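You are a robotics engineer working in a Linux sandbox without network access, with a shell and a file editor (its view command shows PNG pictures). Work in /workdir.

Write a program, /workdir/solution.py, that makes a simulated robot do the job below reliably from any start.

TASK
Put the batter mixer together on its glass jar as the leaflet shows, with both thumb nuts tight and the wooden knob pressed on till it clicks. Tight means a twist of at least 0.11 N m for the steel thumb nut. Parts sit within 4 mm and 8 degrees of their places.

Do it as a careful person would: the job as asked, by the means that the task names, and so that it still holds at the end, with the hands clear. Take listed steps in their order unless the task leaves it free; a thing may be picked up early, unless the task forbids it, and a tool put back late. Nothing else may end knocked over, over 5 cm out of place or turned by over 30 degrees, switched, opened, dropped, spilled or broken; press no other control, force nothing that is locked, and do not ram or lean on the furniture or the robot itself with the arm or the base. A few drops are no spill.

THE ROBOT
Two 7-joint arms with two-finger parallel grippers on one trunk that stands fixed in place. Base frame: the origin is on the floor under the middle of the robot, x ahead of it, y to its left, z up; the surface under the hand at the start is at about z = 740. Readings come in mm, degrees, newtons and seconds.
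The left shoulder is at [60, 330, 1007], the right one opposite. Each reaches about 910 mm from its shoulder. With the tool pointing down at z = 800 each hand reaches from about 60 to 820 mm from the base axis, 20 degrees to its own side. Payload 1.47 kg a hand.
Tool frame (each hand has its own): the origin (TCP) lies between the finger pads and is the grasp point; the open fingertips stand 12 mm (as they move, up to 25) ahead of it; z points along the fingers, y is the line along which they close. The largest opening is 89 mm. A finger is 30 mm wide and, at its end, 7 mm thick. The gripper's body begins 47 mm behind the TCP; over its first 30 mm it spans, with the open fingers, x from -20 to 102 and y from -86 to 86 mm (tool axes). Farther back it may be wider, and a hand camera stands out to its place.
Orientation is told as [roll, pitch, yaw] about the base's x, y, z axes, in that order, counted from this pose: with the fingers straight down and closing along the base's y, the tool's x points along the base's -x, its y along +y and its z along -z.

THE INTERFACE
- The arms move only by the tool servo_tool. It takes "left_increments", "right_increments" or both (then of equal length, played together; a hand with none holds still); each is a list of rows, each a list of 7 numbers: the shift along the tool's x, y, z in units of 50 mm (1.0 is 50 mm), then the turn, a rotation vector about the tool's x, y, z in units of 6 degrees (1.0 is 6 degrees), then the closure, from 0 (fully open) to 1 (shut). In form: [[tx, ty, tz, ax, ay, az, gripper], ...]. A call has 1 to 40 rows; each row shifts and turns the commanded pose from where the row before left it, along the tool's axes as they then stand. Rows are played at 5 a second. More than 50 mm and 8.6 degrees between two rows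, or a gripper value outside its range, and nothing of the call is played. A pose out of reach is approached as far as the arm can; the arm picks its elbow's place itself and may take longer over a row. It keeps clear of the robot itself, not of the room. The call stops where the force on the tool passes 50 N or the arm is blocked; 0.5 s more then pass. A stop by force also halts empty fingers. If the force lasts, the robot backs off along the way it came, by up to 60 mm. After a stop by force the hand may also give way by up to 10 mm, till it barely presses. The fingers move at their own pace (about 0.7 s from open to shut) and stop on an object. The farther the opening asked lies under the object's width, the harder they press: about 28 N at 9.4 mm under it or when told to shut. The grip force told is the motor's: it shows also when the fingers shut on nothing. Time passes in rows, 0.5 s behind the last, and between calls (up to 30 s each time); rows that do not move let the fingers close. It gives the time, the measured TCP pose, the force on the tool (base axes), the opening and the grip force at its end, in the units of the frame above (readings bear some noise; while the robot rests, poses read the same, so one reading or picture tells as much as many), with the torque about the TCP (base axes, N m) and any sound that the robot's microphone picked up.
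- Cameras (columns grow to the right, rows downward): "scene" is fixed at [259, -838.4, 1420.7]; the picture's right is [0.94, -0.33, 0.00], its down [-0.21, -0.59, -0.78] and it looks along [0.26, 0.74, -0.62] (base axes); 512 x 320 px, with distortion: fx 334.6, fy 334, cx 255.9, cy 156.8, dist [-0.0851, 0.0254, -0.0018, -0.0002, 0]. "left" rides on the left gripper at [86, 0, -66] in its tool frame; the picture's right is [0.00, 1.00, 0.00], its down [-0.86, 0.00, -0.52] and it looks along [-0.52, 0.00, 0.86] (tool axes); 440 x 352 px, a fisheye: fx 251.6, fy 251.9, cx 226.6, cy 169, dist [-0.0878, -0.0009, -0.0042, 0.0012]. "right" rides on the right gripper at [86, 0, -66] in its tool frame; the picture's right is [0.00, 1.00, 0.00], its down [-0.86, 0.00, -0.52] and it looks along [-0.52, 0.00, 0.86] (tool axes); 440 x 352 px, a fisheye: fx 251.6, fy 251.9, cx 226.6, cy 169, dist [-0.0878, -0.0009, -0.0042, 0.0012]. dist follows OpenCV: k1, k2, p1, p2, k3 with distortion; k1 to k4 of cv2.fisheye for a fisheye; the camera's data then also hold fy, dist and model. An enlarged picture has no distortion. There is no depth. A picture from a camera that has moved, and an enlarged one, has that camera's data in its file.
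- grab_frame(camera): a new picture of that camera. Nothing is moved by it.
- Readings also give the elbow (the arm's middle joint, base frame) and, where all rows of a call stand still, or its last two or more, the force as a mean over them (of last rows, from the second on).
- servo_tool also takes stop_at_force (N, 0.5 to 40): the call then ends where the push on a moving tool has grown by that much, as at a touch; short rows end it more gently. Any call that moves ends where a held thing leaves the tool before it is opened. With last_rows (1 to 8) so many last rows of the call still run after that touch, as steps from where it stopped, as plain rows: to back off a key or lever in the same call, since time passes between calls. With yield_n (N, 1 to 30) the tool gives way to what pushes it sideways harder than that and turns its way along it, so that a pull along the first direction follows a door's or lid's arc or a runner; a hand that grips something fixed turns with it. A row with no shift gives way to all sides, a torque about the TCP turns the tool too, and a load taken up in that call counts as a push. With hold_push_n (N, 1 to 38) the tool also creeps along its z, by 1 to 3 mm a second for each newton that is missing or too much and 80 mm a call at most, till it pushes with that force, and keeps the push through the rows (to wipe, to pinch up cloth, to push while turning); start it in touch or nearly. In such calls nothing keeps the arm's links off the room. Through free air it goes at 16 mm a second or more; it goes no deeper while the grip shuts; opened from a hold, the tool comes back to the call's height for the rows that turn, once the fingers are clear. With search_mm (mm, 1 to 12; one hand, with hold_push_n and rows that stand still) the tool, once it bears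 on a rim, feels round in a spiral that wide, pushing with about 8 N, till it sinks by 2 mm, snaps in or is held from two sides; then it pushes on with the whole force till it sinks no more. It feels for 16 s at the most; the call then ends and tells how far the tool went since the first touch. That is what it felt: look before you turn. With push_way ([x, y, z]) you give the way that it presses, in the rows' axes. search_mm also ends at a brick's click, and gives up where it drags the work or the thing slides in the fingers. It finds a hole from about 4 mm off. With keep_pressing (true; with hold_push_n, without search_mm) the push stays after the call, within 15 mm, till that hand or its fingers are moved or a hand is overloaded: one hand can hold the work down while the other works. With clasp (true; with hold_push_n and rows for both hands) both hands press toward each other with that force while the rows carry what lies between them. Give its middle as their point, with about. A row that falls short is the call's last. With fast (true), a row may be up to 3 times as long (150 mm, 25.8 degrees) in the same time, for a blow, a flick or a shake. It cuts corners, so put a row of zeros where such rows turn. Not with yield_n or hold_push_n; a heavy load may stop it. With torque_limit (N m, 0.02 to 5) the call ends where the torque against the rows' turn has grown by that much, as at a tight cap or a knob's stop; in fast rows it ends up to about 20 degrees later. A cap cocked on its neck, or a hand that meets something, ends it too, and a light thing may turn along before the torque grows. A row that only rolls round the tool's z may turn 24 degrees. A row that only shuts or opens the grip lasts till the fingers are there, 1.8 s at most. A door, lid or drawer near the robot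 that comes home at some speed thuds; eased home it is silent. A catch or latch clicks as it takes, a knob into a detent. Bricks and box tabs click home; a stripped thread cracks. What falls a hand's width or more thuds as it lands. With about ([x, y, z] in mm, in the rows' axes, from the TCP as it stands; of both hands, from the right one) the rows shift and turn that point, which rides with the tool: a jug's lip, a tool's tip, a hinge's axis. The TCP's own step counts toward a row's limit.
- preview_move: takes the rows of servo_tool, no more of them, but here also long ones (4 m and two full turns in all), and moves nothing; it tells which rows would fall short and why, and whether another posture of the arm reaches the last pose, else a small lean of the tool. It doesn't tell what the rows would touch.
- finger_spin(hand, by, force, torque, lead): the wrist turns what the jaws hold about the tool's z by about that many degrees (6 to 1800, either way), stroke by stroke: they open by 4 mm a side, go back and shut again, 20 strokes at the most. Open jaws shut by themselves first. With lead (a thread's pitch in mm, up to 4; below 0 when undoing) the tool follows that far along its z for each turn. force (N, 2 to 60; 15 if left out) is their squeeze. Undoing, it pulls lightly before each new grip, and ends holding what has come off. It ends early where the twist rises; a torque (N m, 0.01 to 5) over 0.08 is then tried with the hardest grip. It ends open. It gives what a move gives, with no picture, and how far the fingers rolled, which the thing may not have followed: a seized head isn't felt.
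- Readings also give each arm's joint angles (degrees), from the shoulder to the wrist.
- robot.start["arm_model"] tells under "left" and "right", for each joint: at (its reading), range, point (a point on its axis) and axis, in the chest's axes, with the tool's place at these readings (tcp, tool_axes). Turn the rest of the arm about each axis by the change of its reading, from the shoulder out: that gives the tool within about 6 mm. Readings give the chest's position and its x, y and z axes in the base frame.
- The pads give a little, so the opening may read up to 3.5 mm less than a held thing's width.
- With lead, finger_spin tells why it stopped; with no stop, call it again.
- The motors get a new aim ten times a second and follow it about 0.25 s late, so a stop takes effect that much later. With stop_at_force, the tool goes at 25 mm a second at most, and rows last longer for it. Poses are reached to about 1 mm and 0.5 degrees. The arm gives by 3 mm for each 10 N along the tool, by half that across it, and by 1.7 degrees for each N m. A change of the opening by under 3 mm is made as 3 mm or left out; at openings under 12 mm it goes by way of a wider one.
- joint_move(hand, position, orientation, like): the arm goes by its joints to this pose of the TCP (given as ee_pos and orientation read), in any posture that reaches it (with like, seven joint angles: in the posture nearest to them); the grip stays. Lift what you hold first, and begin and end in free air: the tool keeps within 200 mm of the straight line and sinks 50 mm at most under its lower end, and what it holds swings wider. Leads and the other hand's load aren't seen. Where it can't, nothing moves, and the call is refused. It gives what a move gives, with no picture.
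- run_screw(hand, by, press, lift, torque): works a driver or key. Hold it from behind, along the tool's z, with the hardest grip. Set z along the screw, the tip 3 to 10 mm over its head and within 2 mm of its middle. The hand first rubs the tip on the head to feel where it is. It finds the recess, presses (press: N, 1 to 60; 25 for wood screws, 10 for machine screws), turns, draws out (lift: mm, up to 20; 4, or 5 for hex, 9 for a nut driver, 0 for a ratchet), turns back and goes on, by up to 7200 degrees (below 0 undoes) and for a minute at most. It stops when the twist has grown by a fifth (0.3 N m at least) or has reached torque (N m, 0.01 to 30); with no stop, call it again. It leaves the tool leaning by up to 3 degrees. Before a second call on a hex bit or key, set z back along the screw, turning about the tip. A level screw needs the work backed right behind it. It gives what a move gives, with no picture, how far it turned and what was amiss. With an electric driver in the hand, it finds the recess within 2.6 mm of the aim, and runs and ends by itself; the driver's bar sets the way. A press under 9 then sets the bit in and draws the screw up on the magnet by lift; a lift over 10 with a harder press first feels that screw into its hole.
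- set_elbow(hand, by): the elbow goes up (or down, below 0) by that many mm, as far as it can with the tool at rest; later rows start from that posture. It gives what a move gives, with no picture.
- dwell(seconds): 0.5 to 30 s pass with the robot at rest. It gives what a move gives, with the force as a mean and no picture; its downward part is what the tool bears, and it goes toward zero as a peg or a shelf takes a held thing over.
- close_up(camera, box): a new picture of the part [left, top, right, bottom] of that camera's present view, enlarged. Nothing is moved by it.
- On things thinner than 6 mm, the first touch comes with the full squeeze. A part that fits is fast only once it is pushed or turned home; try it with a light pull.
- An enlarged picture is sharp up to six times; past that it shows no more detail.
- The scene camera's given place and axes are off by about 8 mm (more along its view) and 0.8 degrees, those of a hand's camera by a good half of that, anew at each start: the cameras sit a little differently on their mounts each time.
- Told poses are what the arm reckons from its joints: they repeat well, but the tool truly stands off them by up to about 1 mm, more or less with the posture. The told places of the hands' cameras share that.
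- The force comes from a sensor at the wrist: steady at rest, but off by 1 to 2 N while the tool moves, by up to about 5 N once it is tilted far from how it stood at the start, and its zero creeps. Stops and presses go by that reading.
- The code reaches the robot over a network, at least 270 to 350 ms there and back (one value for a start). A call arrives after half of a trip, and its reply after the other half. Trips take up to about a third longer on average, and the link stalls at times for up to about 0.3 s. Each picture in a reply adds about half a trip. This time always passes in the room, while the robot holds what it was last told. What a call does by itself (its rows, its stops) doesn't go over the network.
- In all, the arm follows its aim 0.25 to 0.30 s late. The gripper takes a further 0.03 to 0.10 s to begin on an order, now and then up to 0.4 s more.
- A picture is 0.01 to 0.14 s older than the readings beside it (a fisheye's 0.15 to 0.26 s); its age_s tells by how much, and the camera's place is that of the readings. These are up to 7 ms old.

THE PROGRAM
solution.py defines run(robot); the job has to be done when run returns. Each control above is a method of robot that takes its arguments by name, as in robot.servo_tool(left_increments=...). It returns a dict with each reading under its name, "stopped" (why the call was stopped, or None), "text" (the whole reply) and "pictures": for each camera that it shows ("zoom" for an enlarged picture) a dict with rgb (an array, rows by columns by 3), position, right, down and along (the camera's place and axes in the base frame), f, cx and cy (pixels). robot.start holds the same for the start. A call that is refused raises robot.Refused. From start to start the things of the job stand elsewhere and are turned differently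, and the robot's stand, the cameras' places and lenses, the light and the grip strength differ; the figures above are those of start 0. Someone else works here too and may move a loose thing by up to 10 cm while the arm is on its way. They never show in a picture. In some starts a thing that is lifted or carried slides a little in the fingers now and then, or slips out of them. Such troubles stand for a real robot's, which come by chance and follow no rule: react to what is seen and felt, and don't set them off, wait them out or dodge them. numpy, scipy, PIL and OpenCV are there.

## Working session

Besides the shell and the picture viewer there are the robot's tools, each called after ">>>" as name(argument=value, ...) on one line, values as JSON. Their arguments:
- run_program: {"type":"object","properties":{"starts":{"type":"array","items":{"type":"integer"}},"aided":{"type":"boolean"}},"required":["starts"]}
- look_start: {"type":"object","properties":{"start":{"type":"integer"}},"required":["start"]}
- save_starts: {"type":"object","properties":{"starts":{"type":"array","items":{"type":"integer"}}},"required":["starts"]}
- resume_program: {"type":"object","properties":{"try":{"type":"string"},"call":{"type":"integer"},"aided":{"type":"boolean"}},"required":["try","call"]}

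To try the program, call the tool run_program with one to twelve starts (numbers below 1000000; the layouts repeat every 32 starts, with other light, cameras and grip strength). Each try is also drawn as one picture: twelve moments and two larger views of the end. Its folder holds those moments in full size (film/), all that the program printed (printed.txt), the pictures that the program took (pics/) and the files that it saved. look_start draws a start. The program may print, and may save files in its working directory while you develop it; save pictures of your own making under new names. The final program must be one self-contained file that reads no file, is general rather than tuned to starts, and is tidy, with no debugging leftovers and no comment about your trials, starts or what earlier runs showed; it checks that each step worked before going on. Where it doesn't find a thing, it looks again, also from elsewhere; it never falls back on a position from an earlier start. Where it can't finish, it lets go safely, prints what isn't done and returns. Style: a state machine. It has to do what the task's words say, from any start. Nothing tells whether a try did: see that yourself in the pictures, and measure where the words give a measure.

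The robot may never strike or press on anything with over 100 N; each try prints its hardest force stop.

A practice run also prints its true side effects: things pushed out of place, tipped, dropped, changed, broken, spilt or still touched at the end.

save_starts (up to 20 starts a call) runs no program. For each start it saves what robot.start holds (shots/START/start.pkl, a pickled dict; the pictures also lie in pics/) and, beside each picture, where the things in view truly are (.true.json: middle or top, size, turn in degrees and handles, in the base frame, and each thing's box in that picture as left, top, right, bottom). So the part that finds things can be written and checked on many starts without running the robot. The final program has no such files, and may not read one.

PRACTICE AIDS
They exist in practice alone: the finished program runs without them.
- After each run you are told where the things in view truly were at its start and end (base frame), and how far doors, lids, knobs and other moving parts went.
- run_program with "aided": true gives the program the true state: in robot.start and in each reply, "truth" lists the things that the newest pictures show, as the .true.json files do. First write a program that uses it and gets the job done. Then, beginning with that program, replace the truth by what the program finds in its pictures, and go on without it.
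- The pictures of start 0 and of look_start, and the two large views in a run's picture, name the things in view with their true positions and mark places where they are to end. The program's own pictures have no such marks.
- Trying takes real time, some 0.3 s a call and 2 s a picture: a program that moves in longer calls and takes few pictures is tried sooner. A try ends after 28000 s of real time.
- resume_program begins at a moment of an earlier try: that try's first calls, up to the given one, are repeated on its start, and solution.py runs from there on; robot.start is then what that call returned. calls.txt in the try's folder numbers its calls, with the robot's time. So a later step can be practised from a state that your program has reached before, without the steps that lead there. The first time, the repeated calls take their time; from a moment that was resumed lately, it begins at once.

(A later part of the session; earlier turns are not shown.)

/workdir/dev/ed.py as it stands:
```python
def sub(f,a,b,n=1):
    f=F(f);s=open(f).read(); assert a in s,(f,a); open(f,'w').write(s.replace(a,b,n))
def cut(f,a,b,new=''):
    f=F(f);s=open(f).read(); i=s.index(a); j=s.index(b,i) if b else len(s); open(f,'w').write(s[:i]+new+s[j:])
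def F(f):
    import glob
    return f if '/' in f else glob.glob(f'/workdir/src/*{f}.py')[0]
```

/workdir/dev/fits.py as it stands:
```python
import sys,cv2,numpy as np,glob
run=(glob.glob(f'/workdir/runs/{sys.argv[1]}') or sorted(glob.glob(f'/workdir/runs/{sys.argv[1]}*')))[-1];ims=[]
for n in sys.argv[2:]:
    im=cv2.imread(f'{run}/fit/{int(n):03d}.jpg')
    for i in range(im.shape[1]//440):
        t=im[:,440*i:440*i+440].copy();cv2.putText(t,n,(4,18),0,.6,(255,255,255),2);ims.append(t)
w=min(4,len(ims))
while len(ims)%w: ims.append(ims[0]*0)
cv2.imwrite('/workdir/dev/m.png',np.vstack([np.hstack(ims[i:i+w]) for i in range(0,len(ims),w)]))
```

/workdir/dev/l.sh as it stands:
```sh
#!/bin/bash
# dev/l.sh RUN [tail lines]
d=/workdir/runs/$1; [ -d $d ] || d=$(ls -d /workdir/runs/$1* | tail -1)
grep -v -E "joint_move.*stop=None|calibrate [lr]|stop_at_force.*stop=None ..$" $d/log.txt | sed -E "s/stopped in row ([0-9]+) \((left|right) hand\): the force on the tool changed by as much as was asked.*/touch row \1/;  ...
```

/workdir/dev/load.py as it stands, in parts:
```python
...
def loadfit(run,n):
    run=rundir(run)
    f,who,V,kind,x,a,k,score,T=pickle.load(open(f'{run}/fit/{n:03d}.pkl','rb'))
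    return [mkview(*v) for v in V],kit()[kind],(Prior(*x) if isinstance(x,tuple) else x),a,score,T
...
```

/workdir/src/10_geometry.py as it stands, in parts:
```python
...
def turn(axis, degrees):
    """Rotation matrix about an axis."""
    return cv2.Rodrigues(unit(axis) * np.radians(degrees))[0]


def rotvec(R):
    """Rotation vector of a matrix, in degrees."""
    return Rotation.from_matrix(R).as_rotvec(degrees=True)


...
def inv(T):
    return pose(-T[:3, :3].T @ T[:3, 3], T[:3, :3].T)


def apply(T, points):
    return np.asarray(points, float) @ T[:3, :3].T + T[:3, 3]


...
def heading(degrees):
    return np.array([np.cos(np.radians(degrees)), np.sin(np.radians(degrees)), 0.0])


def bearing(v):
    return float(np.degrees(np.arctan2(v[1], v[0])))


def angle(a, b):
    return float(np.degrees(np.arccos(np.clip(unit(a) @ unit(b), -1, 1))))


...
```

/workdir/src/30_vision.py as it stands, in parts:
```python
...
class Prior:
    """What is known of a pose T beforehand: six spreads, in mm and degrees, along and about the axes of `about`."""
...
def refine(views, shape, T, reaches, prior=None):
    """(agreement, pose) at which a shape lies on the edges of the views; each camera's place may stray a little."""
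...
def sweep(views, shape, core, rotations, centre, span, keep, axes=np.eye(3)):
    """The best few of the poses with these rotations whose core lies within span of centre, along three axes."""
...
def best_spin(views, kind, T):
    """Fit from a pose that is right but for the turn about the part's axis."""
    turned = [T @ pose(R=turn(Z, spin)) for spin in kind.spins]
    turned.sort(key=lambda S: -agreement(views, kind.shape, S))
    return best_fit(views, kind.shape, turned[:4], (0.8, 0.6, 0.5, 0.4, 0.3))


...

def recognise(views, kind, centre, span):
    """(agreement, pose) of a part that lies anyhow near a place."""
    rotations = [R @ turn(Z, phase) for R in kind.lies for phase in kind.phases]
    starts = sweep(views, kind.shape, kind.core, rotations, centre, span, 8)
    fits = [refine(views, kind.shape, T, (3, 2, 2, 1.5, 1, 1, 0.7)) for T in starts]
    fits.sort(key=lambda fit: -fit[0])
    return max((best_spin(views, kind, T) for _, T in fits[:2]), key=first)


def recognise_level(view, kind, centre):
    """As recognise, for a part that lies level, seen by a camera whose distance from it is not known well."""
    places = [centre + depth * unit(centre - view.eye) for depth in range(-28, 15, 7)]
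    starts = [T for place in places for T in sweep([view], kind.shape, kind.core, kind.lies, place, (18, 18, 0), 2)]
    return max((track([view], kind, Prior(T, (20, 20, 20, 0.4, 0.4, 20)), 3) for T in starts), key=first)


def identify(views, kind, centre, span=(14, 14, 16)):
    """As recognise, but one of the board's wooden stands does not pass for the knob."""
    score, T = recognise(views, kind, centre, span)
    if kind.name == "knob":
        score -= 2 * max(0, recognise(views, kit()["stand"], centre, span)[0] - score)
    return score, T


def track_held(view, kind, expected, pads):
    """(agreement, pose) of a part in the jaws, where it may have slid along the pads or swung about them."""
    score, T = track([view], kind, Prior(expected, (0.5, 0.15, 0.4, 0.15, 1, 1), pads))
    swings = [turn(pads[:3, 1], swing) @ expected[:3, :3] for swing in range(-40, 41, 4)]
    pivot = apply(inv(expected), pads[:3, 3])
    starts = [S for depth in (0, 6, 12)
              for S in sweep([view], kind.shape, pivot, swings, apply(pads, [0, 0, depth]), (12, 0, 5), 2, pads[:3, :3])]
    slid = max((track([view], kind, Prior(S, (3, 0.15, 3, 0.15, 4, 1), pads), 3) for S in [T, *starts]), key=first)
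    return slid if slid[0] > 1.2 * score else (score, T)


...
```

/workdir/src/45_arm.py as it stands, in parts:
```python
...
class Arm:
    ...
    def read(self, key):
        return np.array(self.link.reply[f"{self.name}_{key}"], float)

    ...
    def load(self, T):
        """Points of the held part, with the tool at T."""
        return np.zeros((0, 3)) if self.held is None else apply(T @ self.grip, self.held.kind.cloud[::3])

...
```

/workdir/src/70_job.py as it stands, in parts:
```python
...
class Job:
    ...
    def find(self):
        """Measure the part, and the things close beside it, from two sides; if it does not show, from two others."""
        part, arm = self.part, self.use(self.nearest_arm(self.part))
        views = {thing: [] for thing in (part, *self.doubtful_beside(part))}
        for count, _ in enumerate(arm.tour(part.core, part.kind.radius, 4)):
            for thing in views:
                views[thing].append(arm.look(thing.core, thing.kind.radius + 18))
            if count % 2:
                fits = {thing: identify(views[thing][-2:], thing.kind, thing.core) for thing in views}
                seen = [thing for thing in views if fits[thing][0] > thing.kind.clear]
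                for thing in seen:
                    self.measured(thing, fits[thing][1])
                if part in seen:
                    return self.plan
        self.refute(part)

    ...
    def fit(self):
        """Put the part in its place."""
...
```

```bash
cd /workdir; dev/l.sh 039_start3 400 220 | sed -n 30,62p; echo; dev/l.sh 039_start4 400 220 | grep -n -B9 '!!' | cut -c1-230
```

```text
 fit22 identify r stand a=0.19 core [192.19 -53.68 755.02] tilt 5.3 yaw 0.4
== #83 t=220 real=262 beater 1: plan
 plan left cost 6.9 gcost 2.3 tilt 5 side -112 pitch 75 g [23.65 -0. 26.12] room 30.0 open 11 14.9s
== #83 t=220 real=277 beater 1: pick
 #84 off right [-1.17 -0.46 -3.08] 0.6 at [400. -561. 1100.] [] 
 fit23 take l knob a=0.51 core [194.5 -47.64 752.18] tilt 80.5 yaw 68.2 d [-0.09 0.67 -0.37] r [0.27 -0.12 0.21]
 fit24 held l knob a=0.50 core [194.46 -47.01 797.83] d [-0.27 0.07 0.21] r [-0. -0.29 0.88]
== #96 t=252 real=300 beater 1: park
 #98 left {saf: 5} pos [284.4 49.6 789.6] F [-0.2 0.2 1. ] M [-0.03 0.01 -0.01] gap 24.8 stop=touch row 29
== #100 t=267 real=312 beater 1: choose
== #100 t=267 real=312 beater 1: find
 fit25 identify l beater a=0.49 core [550.79 255.22 770.47] tilt 106.6 yaw 70.1
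 fit26 identify l stand a=0.57 core [505.08 289.77 763.79] tilt 0.3 yaw -3.0
== #109 t=280 real=324 beater 1: plan
 plan left cost 5.9 gcost 2.6 tilt 2 side 73 pitch 105 g [-35.04 0. 41. ] room 30.0 open 11 4.7s
== #109 t=280 real=334 beater 1: pick
 fit27 take l beater a=0.41 core [550.93 255.34 770.4 ] tilt 106.6 yaw 70.8 d [0.14 0.12 -0.07] r [0.04 0.26 -0.14]
 fit28 held l beater a=0.36 core [550.64 252.18 802.75] d [-6.29 0.14 11.54] r [-0.02 7.91 -0.63]
== #121 t=311 real=353 beater 1: hand_over
 fit29 held l beater a=0.32 core [306.72 269. 884.55] d [0.81 -0.01 0.23] r [0.03 0.3 -0.43]
 #128 off right [-1.42 -0.96 -2.45] 0.5 at [301.79 202.98 977.31] [] 
 fit30 take r beater a=0.12 core [308.36 272.25 886.21] tilt 35.0 yaw -89.4 d [1.63 3.25 1.65] r [-0.49 -1.06 0.01]
!! ['hand_over', 'take'] the beater has been moved
== #129 t=332 real=376 beater 1: survey
 #130 off right [-2.57 -0.65 -4.88] 0.6 at [400. -561. 1100.] [] 
 stock rails 419,-81; plate 485,446; red gear 539,-171; bridge 420,-83; crank 301,-49; brass gear 330,-114; brass gear 477,-67; beater 443,240; thumb nut 360,-256; thumb nut 294,-169; knob 287,50; stand 507,373; stand 50
== #162 t=394 real=460 beater 1: choose
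== #162 t=394 real=460 beater 1: hand_over
 fit31 held l beater a=0.32 core [288.29 189.23 886.57] d [-0.2 0.12 -0.06] r [-0.07 0. 0.32]
 fit32 take r beater a=0.08 core [288.38 189.03 886.58] tilt 34.4 yaw -89.3 d [0.1 -0.2 0.01] r [-0.38 -0.26 -0.14]
!! ['hand_over', 'take'] the beater has been moved
== #168 t=431 real=496 beater 1: survey
 #169 off right [-2.85 -0.16 -0.19] 0.5 at [400. -561. 1100.] [] 

101-== #274 t=642 real=714 brass gear 1: choose
102-== #274 t=642 real=714 brass gear 1: find
103- fit57 identify r brass gear a=0.86 core [530.84 -268.23 758.31] tilt 0.7 yaw 96.2
104- fit58 identify r bridge a=0.83 core [569.79 -279.28 763.99] tilt 0.3 yaw 90.0
105-== #282 t=660 real=729 brass gear 1: plan
106- plan right cost 5.7 gcost 3.2 tilt 1 side 1 pitch 0 g [0.54 5.98 26.88] room 12.4 open 11 4.0s
107-== #282 t=660 real=733 brass gear 1: pick
108- fit59 take r brass gear a=0.86 core [530.6 -268.69 758.04] tilt 0.7 yaw 96.1 d [-0.24 -0.45 -0.28] r [-0.18 0.35 -0.15]
109- #291 right {} pos [523.5 -270.2 824.8] F [-0.9 -0.2 -1.1] M [0.04 -0.11 -0.01] gap 0.0 stop=stopped in row 7 (right hand): the held thing left the tool; the commanded pose is now the measured one []
110:!! ['pick', 'line', 'line', 'call'] the brass gear slipped out of the fingers
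--
115-== #327 t=746 real=805 brass gear 1: find
116- #328 off right [-1.29 0.77 -1.53] 0.4 at [516.76 -269.64 838.33] [] 
117- fit60 identify r brass gear a=0.85 core [531.96 -270.84 758.68] tilt 0.3 yaw -77.3
118- fit61 identify r bridge a=0.92 core [570.11 -279.63 763.82] tilt 0.1 yaw 89.9
119-== #333 t=771 real=823 brass gear 1: plan
120- plan right cost 6.2 gcost 3.2 tilt 0 side 8 pitch 0 g [-0.54 -5.98 26.88] room 8.3 open 11 1.9s
121-== #333 t=771 real=825 brass gear 1: pick
122- fit62 take r brass gear a=0.86 core [531.65 -270.95 758.45] tilt 0.5 yaw -77.4 d [-0.31 -0.11 -0.23] r [0.09 0.28 -0.03]
123- #342 right {} pos [525.2 -273.1 823.8] F [-1.1 -0.3 -1.1] M [0.04 -0.15 -0.02] gap 0.0 stop=stopped in row 7 (right hand): the held thing left the tool; the commanded pose is now the measured one []
124:!! ['pick', 'line', 'line', 'call'] the brass gear slipped out of the fingers
--
128-== #375 t=850 real=900 brass gear 1: find
129- fit63 identify r brass gear a=0.83 core [666.49 -35.53 758.68] tilt 0.9 yaw 1.0
130-== #382 t=882 real=923 brass gear 1: plan
131- plan left cost 13.7 gcost 4.5 tilt 44 side -94 pitch 45 g [0.69 7.66 30.66] room 11.1 open 11 2.8s
132-== #382 t=882 real=925 brass gear 1: pick
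133- #383 off right [1.47 -1.01 0.62] 0.4 at [400. -561. 1100.] [] 
134- #385 off left [-1.29 0.4 -2.45] 0.5 at [669.83 3.18 815.62] [] 
135- fit64 take l brass gear a=0.78 core [666.8 -35.52 758.42] tilt 1.0 yaw 1.1 d [0.3 0.01 -0.27] r [0.25 -0.15 0.09]
136- #392 left {} pos [667.4 -28.3 822.7] F [0.4 -1. -0.6] M [0.01 0.04 -0.07] gap 0.0 stop=stopped in row 6 (left hand): the held thing left the tool; the commanded pose is now the measured one []
137:!! ['pick', 'line', 'line', 'call'] the brass gear slipped out of the fingers
--
173- fit77 locate r brass gear a=0.79 core [550.45 -53.54 873.68] tilt 0.1 yaw 179.0 d [-0.36 0.31 -0.25] r [0.02 0.06 0.45]
174-== #500 t=1150 real=1159 brass gear 2: choose
175-== #500 t=1150 real=1159 brass gear 2: find
176- fit78 identify r brass gear a=0.84 core [532.81 -271.26 758.64] tilt 0.4 yaw 104.4
177- fit79 identify r bridge a=0.91 core [569.83 -279.68 764.31] tilt 0.3 yaw 89.9
178-== #506 t=1161 real=1171 brass gear 2: plan
179- plan right cost 6.1 gcost 3.2 tilt 0 side 9 pitch 0 g [0.54 5.98 26.88] room 6.9 open 11 3.0s
180-== #506 t=1161 real=1174 brass gear 2: pick
181- fit80 take r brass gear a=0.01 core [535.46 -272.19 758.57] tilt 0.5 yaw 104.5 d [2.65 -0.93 -0.07] r [0.02 0.05 0.1 ]
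182:!! ['pick', 'take'] the brass gear has been moved
--
233- #644 off right [-0.3 -0.81 -1.7 ] 0.4 at [578.68 -284.47 892.03] [] 
234- fit101 identify r bridge a=0.88 core [569.95 -279.37 763.86] tilt 0.9 yaw 89.9
235-== #647 t=1480 real=1460 bridge: plan
236- plan right cost 6.2 gcost 3.6 tilt 1 side 90 pitch 0 g [0. 0. 26.74] room 10.9 open 11 0.7s
237-== #647 t=1480 real=1461 bridge: pick
238- fit102 take r bridge a=0.87 core [569.74 -279.63 764.2 ] tilt 0.7 yaw 89.9 d [-0.21 -0.26 0.34] r [0.32 -0.34 -0.03]
239- fit103 held r bridge a=0.83 core [568.73 -280.13 808.92] d [0.03 0.03 0.46] r [-0.04 -0.24 0.11]
240-== #657 t=1497 real=1476 bridge: fit
241- #659 right {} pos [568.3 -281.7 969.2] F [-1.5 -1.8 -1.7] M [0.26 -0.19 -0.03] gap 0.0 stop=stopped in row 6 (right hand): the held thing left the tool; the commanded pose is now the measured one ['heard: thud']
242:!! ['fit', 'inspect', 'tour', 'go', 'go', '<genexpr>', '<genexpr>', 'leg', 'line', 'line', 'call'] the bridge slipped out of the fingers
243-== #659 t=1502 real=1482 bridge: survey
244- stock rails 570,-279; bridge 708,-111; crank 568,-307; thumb nut 496,-479; thumb nut 560,-469; knob 445,9; stand 656,176; stand 655,91; jar 566,-79; beater 550,-53; beater 550,-105; plate 566,-79; brass gear 551,-53; br
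245-== #692 t=1558 real=1535 bridge: choose
246-== #692 t=1558 real=1535 bridge: find
247- #693 off right [-0.68 1.93 -0.06] 0.2 at [715.02 -109.8 892.03] [] 
248- fit104 identify r bridge a=0.25 core [704.96 -112.94 760.46] tilt 10.1 yaw 70.8
249- fit105 identify r bridge a=0.15 core [698.61 -120.55 744.05] tilt 7.1 yaw 89.5
250:!! ['find', 'refute'] the bridge is not where it seemed to be
```

```bash
cd /workdir; dev/l.sh 039_start28 400 220 | grep -n -i -E "crank" | cut -c1-250 | tail -40; python3 dev/fits.py 039_start28 123 124 127
```

```text
300:== #923 t=2356 real=3149 crank: choose
301:== #923 t=2356 real=3149 crank: find
302: fit131 identify r crank a=0.11 core [566.63 -91. 788.88] tilt 18.8 yaw -114.1
303: fit132 identify r crank a=0.08 core [549.05 -93.07 790.8 ] tilt 6.6 yaw -157.7
304:!! ['find', 'refute'] the crank is not where it seemed to be
305:== #936 t=2395 real=3180 crank: survey
307: stock rails 519,-230; crank 509,42; knob 482,-176; stand 606,225; stand 606,140; jar 516,-31; beater 500,-4; beater 500,-56; plate 517,-30; brass gear 500,-4; brass gear 500,-56; red gear 526,-30; bridge 526,-29; thumb 
308:== #968 t=2455 real=3228 crank: choose
309:== #968 t=2455 real=3228 crank: find
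310: fit133 identify l crank a=0.11 core [511.77 27.2 775.88] tilt 8.8 yaw -179.6
311: fit134 identify l crank a=0.10 core [495.71 27.91 776.36] tilt 21.0 yaw -169.3
312:!! ['find', 'refute'] the crank is not where it seemed to be
313:== #983 t=2503 real=3268 crank: survey
315: stock rails 519,-230; crank 313,-233; knob 483,-179; stand 606,226; stand 606,140; jar 516,-31; beater 500,-4; beater 500,-56; plate 517,-30; brass gear 500,-4; brass gear 500,-56; red gear 526,-30; bridge 526,-29; thum
316:== #1014 t=2559 real=3317 crank: choose
317:== #1014 t=2559 real=3317 crank: find
318: fit135 identify r crank a=0.35 core [309.93 -231.5 753.87] tilt 6.9 yaw -103.9
319: fit136 identify r crank a=0.24 core [311.11 -228.86 747.86] tilt 2.2 yaw 74.1
320:!! ['find', 'refute'] the crank is not where it seemed to be
321:== #1022 t=2585 real=3339 crank: survey
324: stock rails 519,-230; crank 574,-63; knob 483,-179; stand 606,226; stand 607,139; jar 516,-31; beater 500,-4; beater 500,-56; plate 517,-30; brass gear 500,-4; brass gear 500,-56; red gear 526,-30; bridge 526,-29; thumb
325:== #1054 t=2643 real=3388 crank: choose
326:== #1054 t=2643 real=3388 crank: find
327: fit137 identify r crank a=0.14 core [561.28 -50.26 769.53] tilt 0.9 yaw 58.4
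328: fit138 identify r crank a=0.14 core [565.73 -51.25 776.41] tilt 24.2 yaw 82.0
329:!! ['find', 'refute'] the crank is not where it seemed to be
330:== #1066 t=2676 real=3416 crank: survey
333: stock rails 519,-230; crank 529,51; knob 483,-176; stand 605,225; stand 606,141; jar 516,-31; beater 500,-4; beater 500,-56; plate 517,-30; brass gear 500,-4; brass gear 500,-56; red gear 526,-30; bridge 526,-29; thumb 
334:== #1098 t=2735 real=3466 crank: choose
335:== #1098 t=2735 real=3466 crank: find
337: fit139 identify l crank a=0.12 core [514.76 41.07 788.88] tilt 21.5 yaw -171.5
338: fit140 identify l crank a=0.07 core [517.6 40.34 787.63] tilt 21.9 yaw 172.3
339:!! ['find', 'refute'] the crank is not where it seemed to be
340:== #1112 t=2777 real=3501 crank: survey
343: stock rails 519,-230; crank 302,-283; knob 482,-179; stand 606,226; stand 607,140; jar 516,-31; beater 500,-4; beater 500,-56; plate 517,-30; brass gear 500,-4; brass gear 500,-56; red gear 526,-30; bridge 526,-29; thum
344:== #1143 t=2832 real=3549 crank: choose
345:== #1143 t=2832 real=3549 crank: find
346: fit141 identify r crank a=0.19 core [296.17 -277.02 752.67] tilt 4.5 yaw 90.0
347: fit142 identify r crank a=0.26 core [298.48 -282.47 760.91] tilt 20.7 yaw 92.2
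348:!! ['find', 'refute'] the crank is not where it seemed to be
```

View /workdir/dev/m.png

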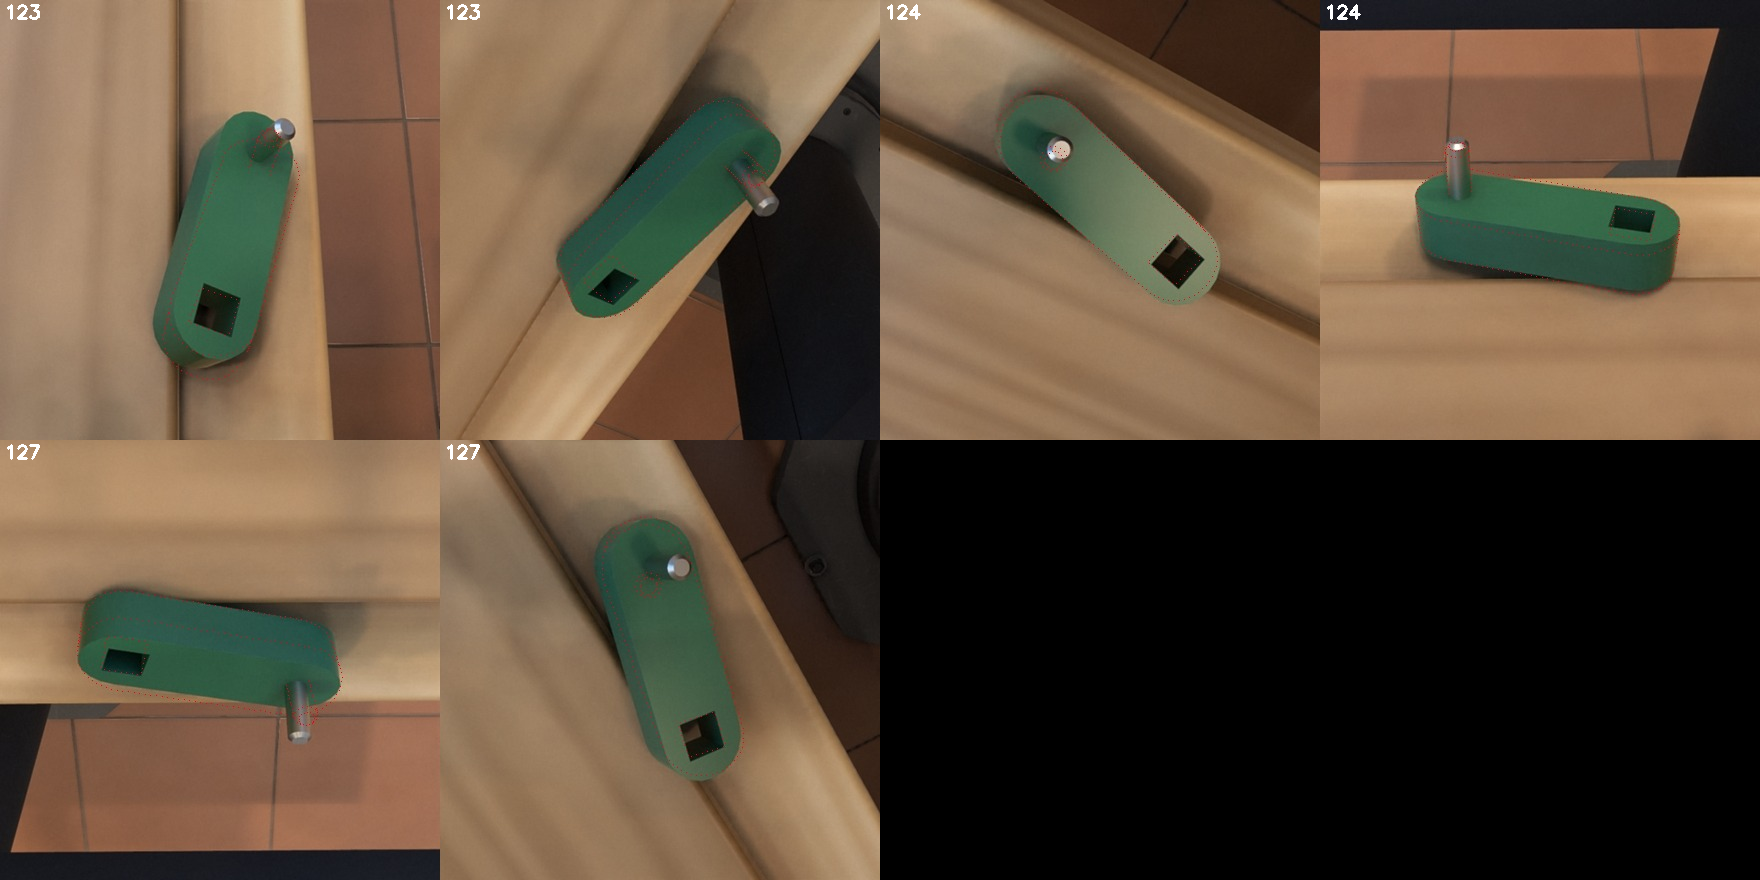

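```bash
cd /workdir; grep -h -E "fit[0-9]+ (inspect|locate|take|screw_down)" runs/03[59]*/log.txt | sed -E 's/(brass|red|thumb|bridged) (gear|nut|plate)/\1_\2/' | awk '{split($5,a,"="); k=$2"_"$4; n[k]++; s[k]+=a[2]; if(a[2]<0.46) low[k]=low[k]" "a[2]} END{for(k in n) printf "%s %d %.2f %s\n", k,n[k],s[k]/n[k],low[k]}' | sort; echo; grep -h '!!' runs/03[59]*/log.txt | sed -E 's/.*\] //' | sort | uniq -c | sort -rn
```

```text
inspect_bridged_plate 157 0.72 
inspect_jar 96 0.60 
inspect_plate 139 0.72 
locate_beater 101 0.51  0.39 0.38 0.35 0.42 0.40 0.41 0.32 0.40 0.44 0.44 0.41 0.45 0.41 0.39 0.43 0.44 0.38 0.45
locate_brass_gear 30 0.76 
locate_bridge 15 0.77 
locate_crank 27 0.76 
locate_knob 26 0.70  0.34
locate_red_gear 29 0.69 
locate_thumb_nut 60 0.79 
screw_down_thumb_nut 90 0.77 
take_beater 71 0.50  0.40 0.43 0.37 0.41 0.37 0.41 0.37 0.43 0.42 0.45 0.44 0.42 0.41 0.12 0.08 0.43
take_brass_gear 38 0.78  0.01
take_bridge 16 0.84 
take_crank 15 0.72  0.01
take_knob 19 0.69 
take_plate 18 0.72 
take_red_gear 16 0.75 
take_thumb_nut 31 0.73 

     12 the knob is not where it seemed to be
     12 no free way for the left arm
     10 the crank is not where it seemed to be
      6 the left hand did not get where it was sent
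      3 the brass gear slipped out of the fingers
      3 the beater slipped out of the fingers
      2 the plate does not sit in the jaws as it should
      2 the beater has been moved
      1 the thumb nut slipped out of the fingers
      1 the thumb nut is not where it seemed to be
      1 the red gear slipped out of the fingers
      1 the red gear is not where it seemed to be
      1 the plate slipped out of the fingers
      1 the plate does not go on
      1 the fingers met something beside the beater
      1 the crank has been moved
      1 the bridge slipped out of the fingers
      1 the bridge is not where it seemed to be
      1 the brass gear has been moved
      1 the beater does not sit in the jaws as it should
      1 no grasp reaches the brass gear
```

```bash
cd /workdir; rm -rf /tmp/src_039; cp -r src /tmp/src_039; cat > /tmp/e1.py <<'E'
exec(open('/workdir/dev/ed.py').read())
# slides with a spin
sub('vision','''    swings = [turn(pads[:3, 1], swing) @ expected[:3, :3] for swing in range(-40, 41, 4)]
''','''    swings = [turn(pads[:3, 1], swing) @ expected[:3, :3] @ turn(Z, spin) for swing in range(-40, 41, 4) for spin in (0, -3, 3)]
''')
sub('vision','Prior(S, (3, 0.15, 3, 0.15, 4, 1), pads), 3)','Prior(S, (3, 0.15, 3, 0.15, 4, 2), pads), 3)')
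# second stage of recognition
cut('vision','def recognise(views','def recognise_level','''def recognise(views, kind, centre, span, rotations=None):
    """(agreement, pose) of a part that lies near a place, in any of its usual ways or about at one of some rotations."""
    rotations = rotations or [R @ turn(Z, phase) for R in kind.lies for phase in kind.phases]
    starts = sweep(views, kind.shape, kind.core, rotations, centre, span, 8)
    fits = [refine(views, kind.shape, T, (3, 2, 2, 1.5, 1, 1, 0.7)) for T in starts]
    fits.sort(key=lambda fit: -fit[0])
    return max((best_spin(views, kind, T) for _, T in fits[:2]), key=first)


''')
sub('vision','''def track_held(''','''def scrutinise(views, kind, centre):
    """As identify, but a part that shows only in part is also tried tipped to all sides, as on an edge."""
    score, T = identify(views, kind, centre)
    if 0.35 * kind.clear < score < 1.2 * kind.clear and kind.name != "knob":
        tips = [turn(heading(side), tip) for tip in (14, 28) for side in range(0, 360, 30)]
        rotations = [tip @ T[:3, :3] @ turn(Z, spin) for tip in tips for spin in (0, -7, 7, 180)]
        return max((score, T), recognise(views, kind, apply(T, kind.core), (8, 8, 10), rotations), key=first)
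    return score, T


def track_held(''')
sub('job','fits = {thing: identify(views[thing][-2:], thing.kind, thing.core)','fits = {thing: scrutinise(views[thing][-2:], thing.kind, thing.core)')
E
python3 /tmp/e1.py; cat > /tmp/h3.py <<'E'
exec(open('/workdir/dev/load.py').read())
views,kind,E,a,score,T=loadfit('039_start24',52)
pads=a[0]; A=pads[:3,:3]; t=time.time(); s,T=track_held(views[0],kind,E,pads); print('%.2f'%s,(apply(T@inv(E),pads[:3,3])-pads[:3,3])@A,rotvec(T[:3,:3]@E[:3,:3].T)@A,time.time()-t)
for run,n in [('039_start28',n) for n in (123,124,127,128,135,136,131,133,137,141,142)]+[('039_start4',104),('039_start4',105)]:
    views,kind,x,a,score,T=loadfit(run,n); t=time.time()
    s,T=scrutinise(views,kind,x)
    print(run,n,kind.name,'%.2f -> %.2f'%(score,s),apply(T,kind.core),'tilt %.0f'%angle(T[:3,2],Z),'yaw %.0f'%bearing(T[:3,0]),T[2,:3],'%.1fs'%(time.time()-t),flush=True)
E
export OMP_NUM_THREADS=1; python3 /tmp/h3.py
```

```text
0.67 [-1.18  0.05  7.82] [0.01 4.27 2.46] 1.2292790412902832
039_start28 123 crank 0.26 -> 0.77 [ 311.31 -231.61  755.64] tilt 25 yaw -104 [-0.11  0.4   0.91] 3.6s
039_start28 124 crank 0.39 -> 0.79 [ 310.96 -231.64  755.7 ] tilt 25 yaw -104 [-0.11  0.4   0.91] 3.7s
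039_start28 127 crank 0.23 -> 0.79 [ 311.03 -231.44  755.76] tilt 25 yaw -104 [-0.11  0.41  0.91] 3.5s
039_start28 128 crank 0.29 -> 0.80 [ 311.27 -231.37  755.86] tilt 25 yaw -104 [-0.11  0.41  0.91] 3.6s
039_start28 135 crank 0.35 -> 0.80 [ 311.02 -231.47  755.8 ] tilt 25 yaw -105 [-0.12  0.41  0.91] 3.6s
039_start28 136 crank 0.24 -> 0.79 [ 311.11 -231.68  756.  ] tilt 25 yaw -104 [-0.11  0.4   0.91] 3.6s
039_start28 131 crank 0.11 -> 0.11 [566.63 -91.   788.88] tilt 19 yaw -114 [ 0.32 -0.04  0.95] 1.9s
039_start28 133 crank 0.11 -> 0.11 [511.77  27.2  775.88] tilt 9 yaw -180 [0.   0.15 0.99] 1.8s
039_start28 137 crank 0.14 -> 0.14 [561.28 -50.26 769.53] tilt 1 yaw 58 [0.02 0.   1.  ] 1.9s
039_start28 141 crank 0.19 -> 0.19 [ 294.45 -280.    755.39] tilt 12 yaw 89 [-0.19  0.07  0.98] 3.5s
039_start28 142 crank 0.26 -> 0.26 [ 298.48 -282.47  760.91] tilt 21 yaw 92 [-0.35 -0.02  0.94] 3.5s
039_start4 104 bridge 0.25 -> 0.25 [ 704.96 -112.94  760.46] tilt 10 yaw 71 [ 0.02 -0.17  0.98] 2.7s
039_start4 105 bridge 0.15 -> 0.15 [ 698.61 -120.55  744.05] tilt 7 yaw 89 [0.06 0.11 0.99] 1.0s
```

```bash
cd /workdir; python3 dev/fits.py 039_start4 104 105;  dev/l.sh 039_start4 400 220 | sed -n 250,268p
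```

```text
!! ['find', 'refute'] the bridge is not where it seemed to be
== #703 t=1598 real=1562 bridge: survey
 stock rails 570,-279; bridge 569,-281; crank 699,-138; thumb nut 561,-469; thumb nut 496,-479; knob 446,9; stand 655,176; stand 655,91; jar 566,-79; beater 550,-53; beater 550,-105; plate 566,-79; brass gear 551,-53; br
== #735 t=1654 real=1611 bridge: choose
== #735 t=1654 real=1611 bridge: find
 #736 off right [-0.25 -1.87 -0.92] 0.1 at [576.02 -279.8 892.03] [] 
 fit106 identify r bridge a=0.87 core [568.02 -280.3 763.67] tilt 0.3 yaw 89.4
== #739 t=1676 real=1624 bridge: plan
 plan right cost 6.0 gcost 3.6 tilt 0 side 89 pitch 0 g [0. 0. 26.74] room 9.5 open 11 0.2s
== #739 t=1676 real=1624 bridge: pick
 fit107 take r bridge a=0.88 core [568.35 -280.32 764.19] tilt 0.4 yaw 89.5 d [0.32 -0.03 0.53] r [0.35 -0.17 0.01]
 fit108 held r bridge a=0.83 core [568.53 -280.5 808.65] d [-0.06 0.02 0.44] r [-0.02 -0.25 0.15]
== #751 t=1701 real=1643 bridge: fit
 fit109 inspect r plate a=0.78 core [566.2 -79.38 867.93] tilt 0.0 yaw -89.3 d [-0.11 -0.21 -0.03] r [-0.04 -0.12 -0.05]
 fit110 held r bridge a=0.80 core [574.72 -80.6 936.28] d [-0.03 0.02 0.02] r [-0.02 0.03 -0. ]
== #763 t=1728 real=1679 bridge: check
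 fit111 inspect r plate a=0.77 core [566.15 -79.21 867.68] tilt 0.1 yaw -89.1 d [-0.17 -0.05 -0.25] r [-0.08 0.11 0.15]
 fit112 locate r bridge a=0.79 core [575.13 -78.73 885.21] tilt 0.4 yaw 90.6 d [0.39 0.06 0.1 ] r [0.4 0.1 -0.14]
== #770 t=1736 real=1687 thumb nut 1: choose
```

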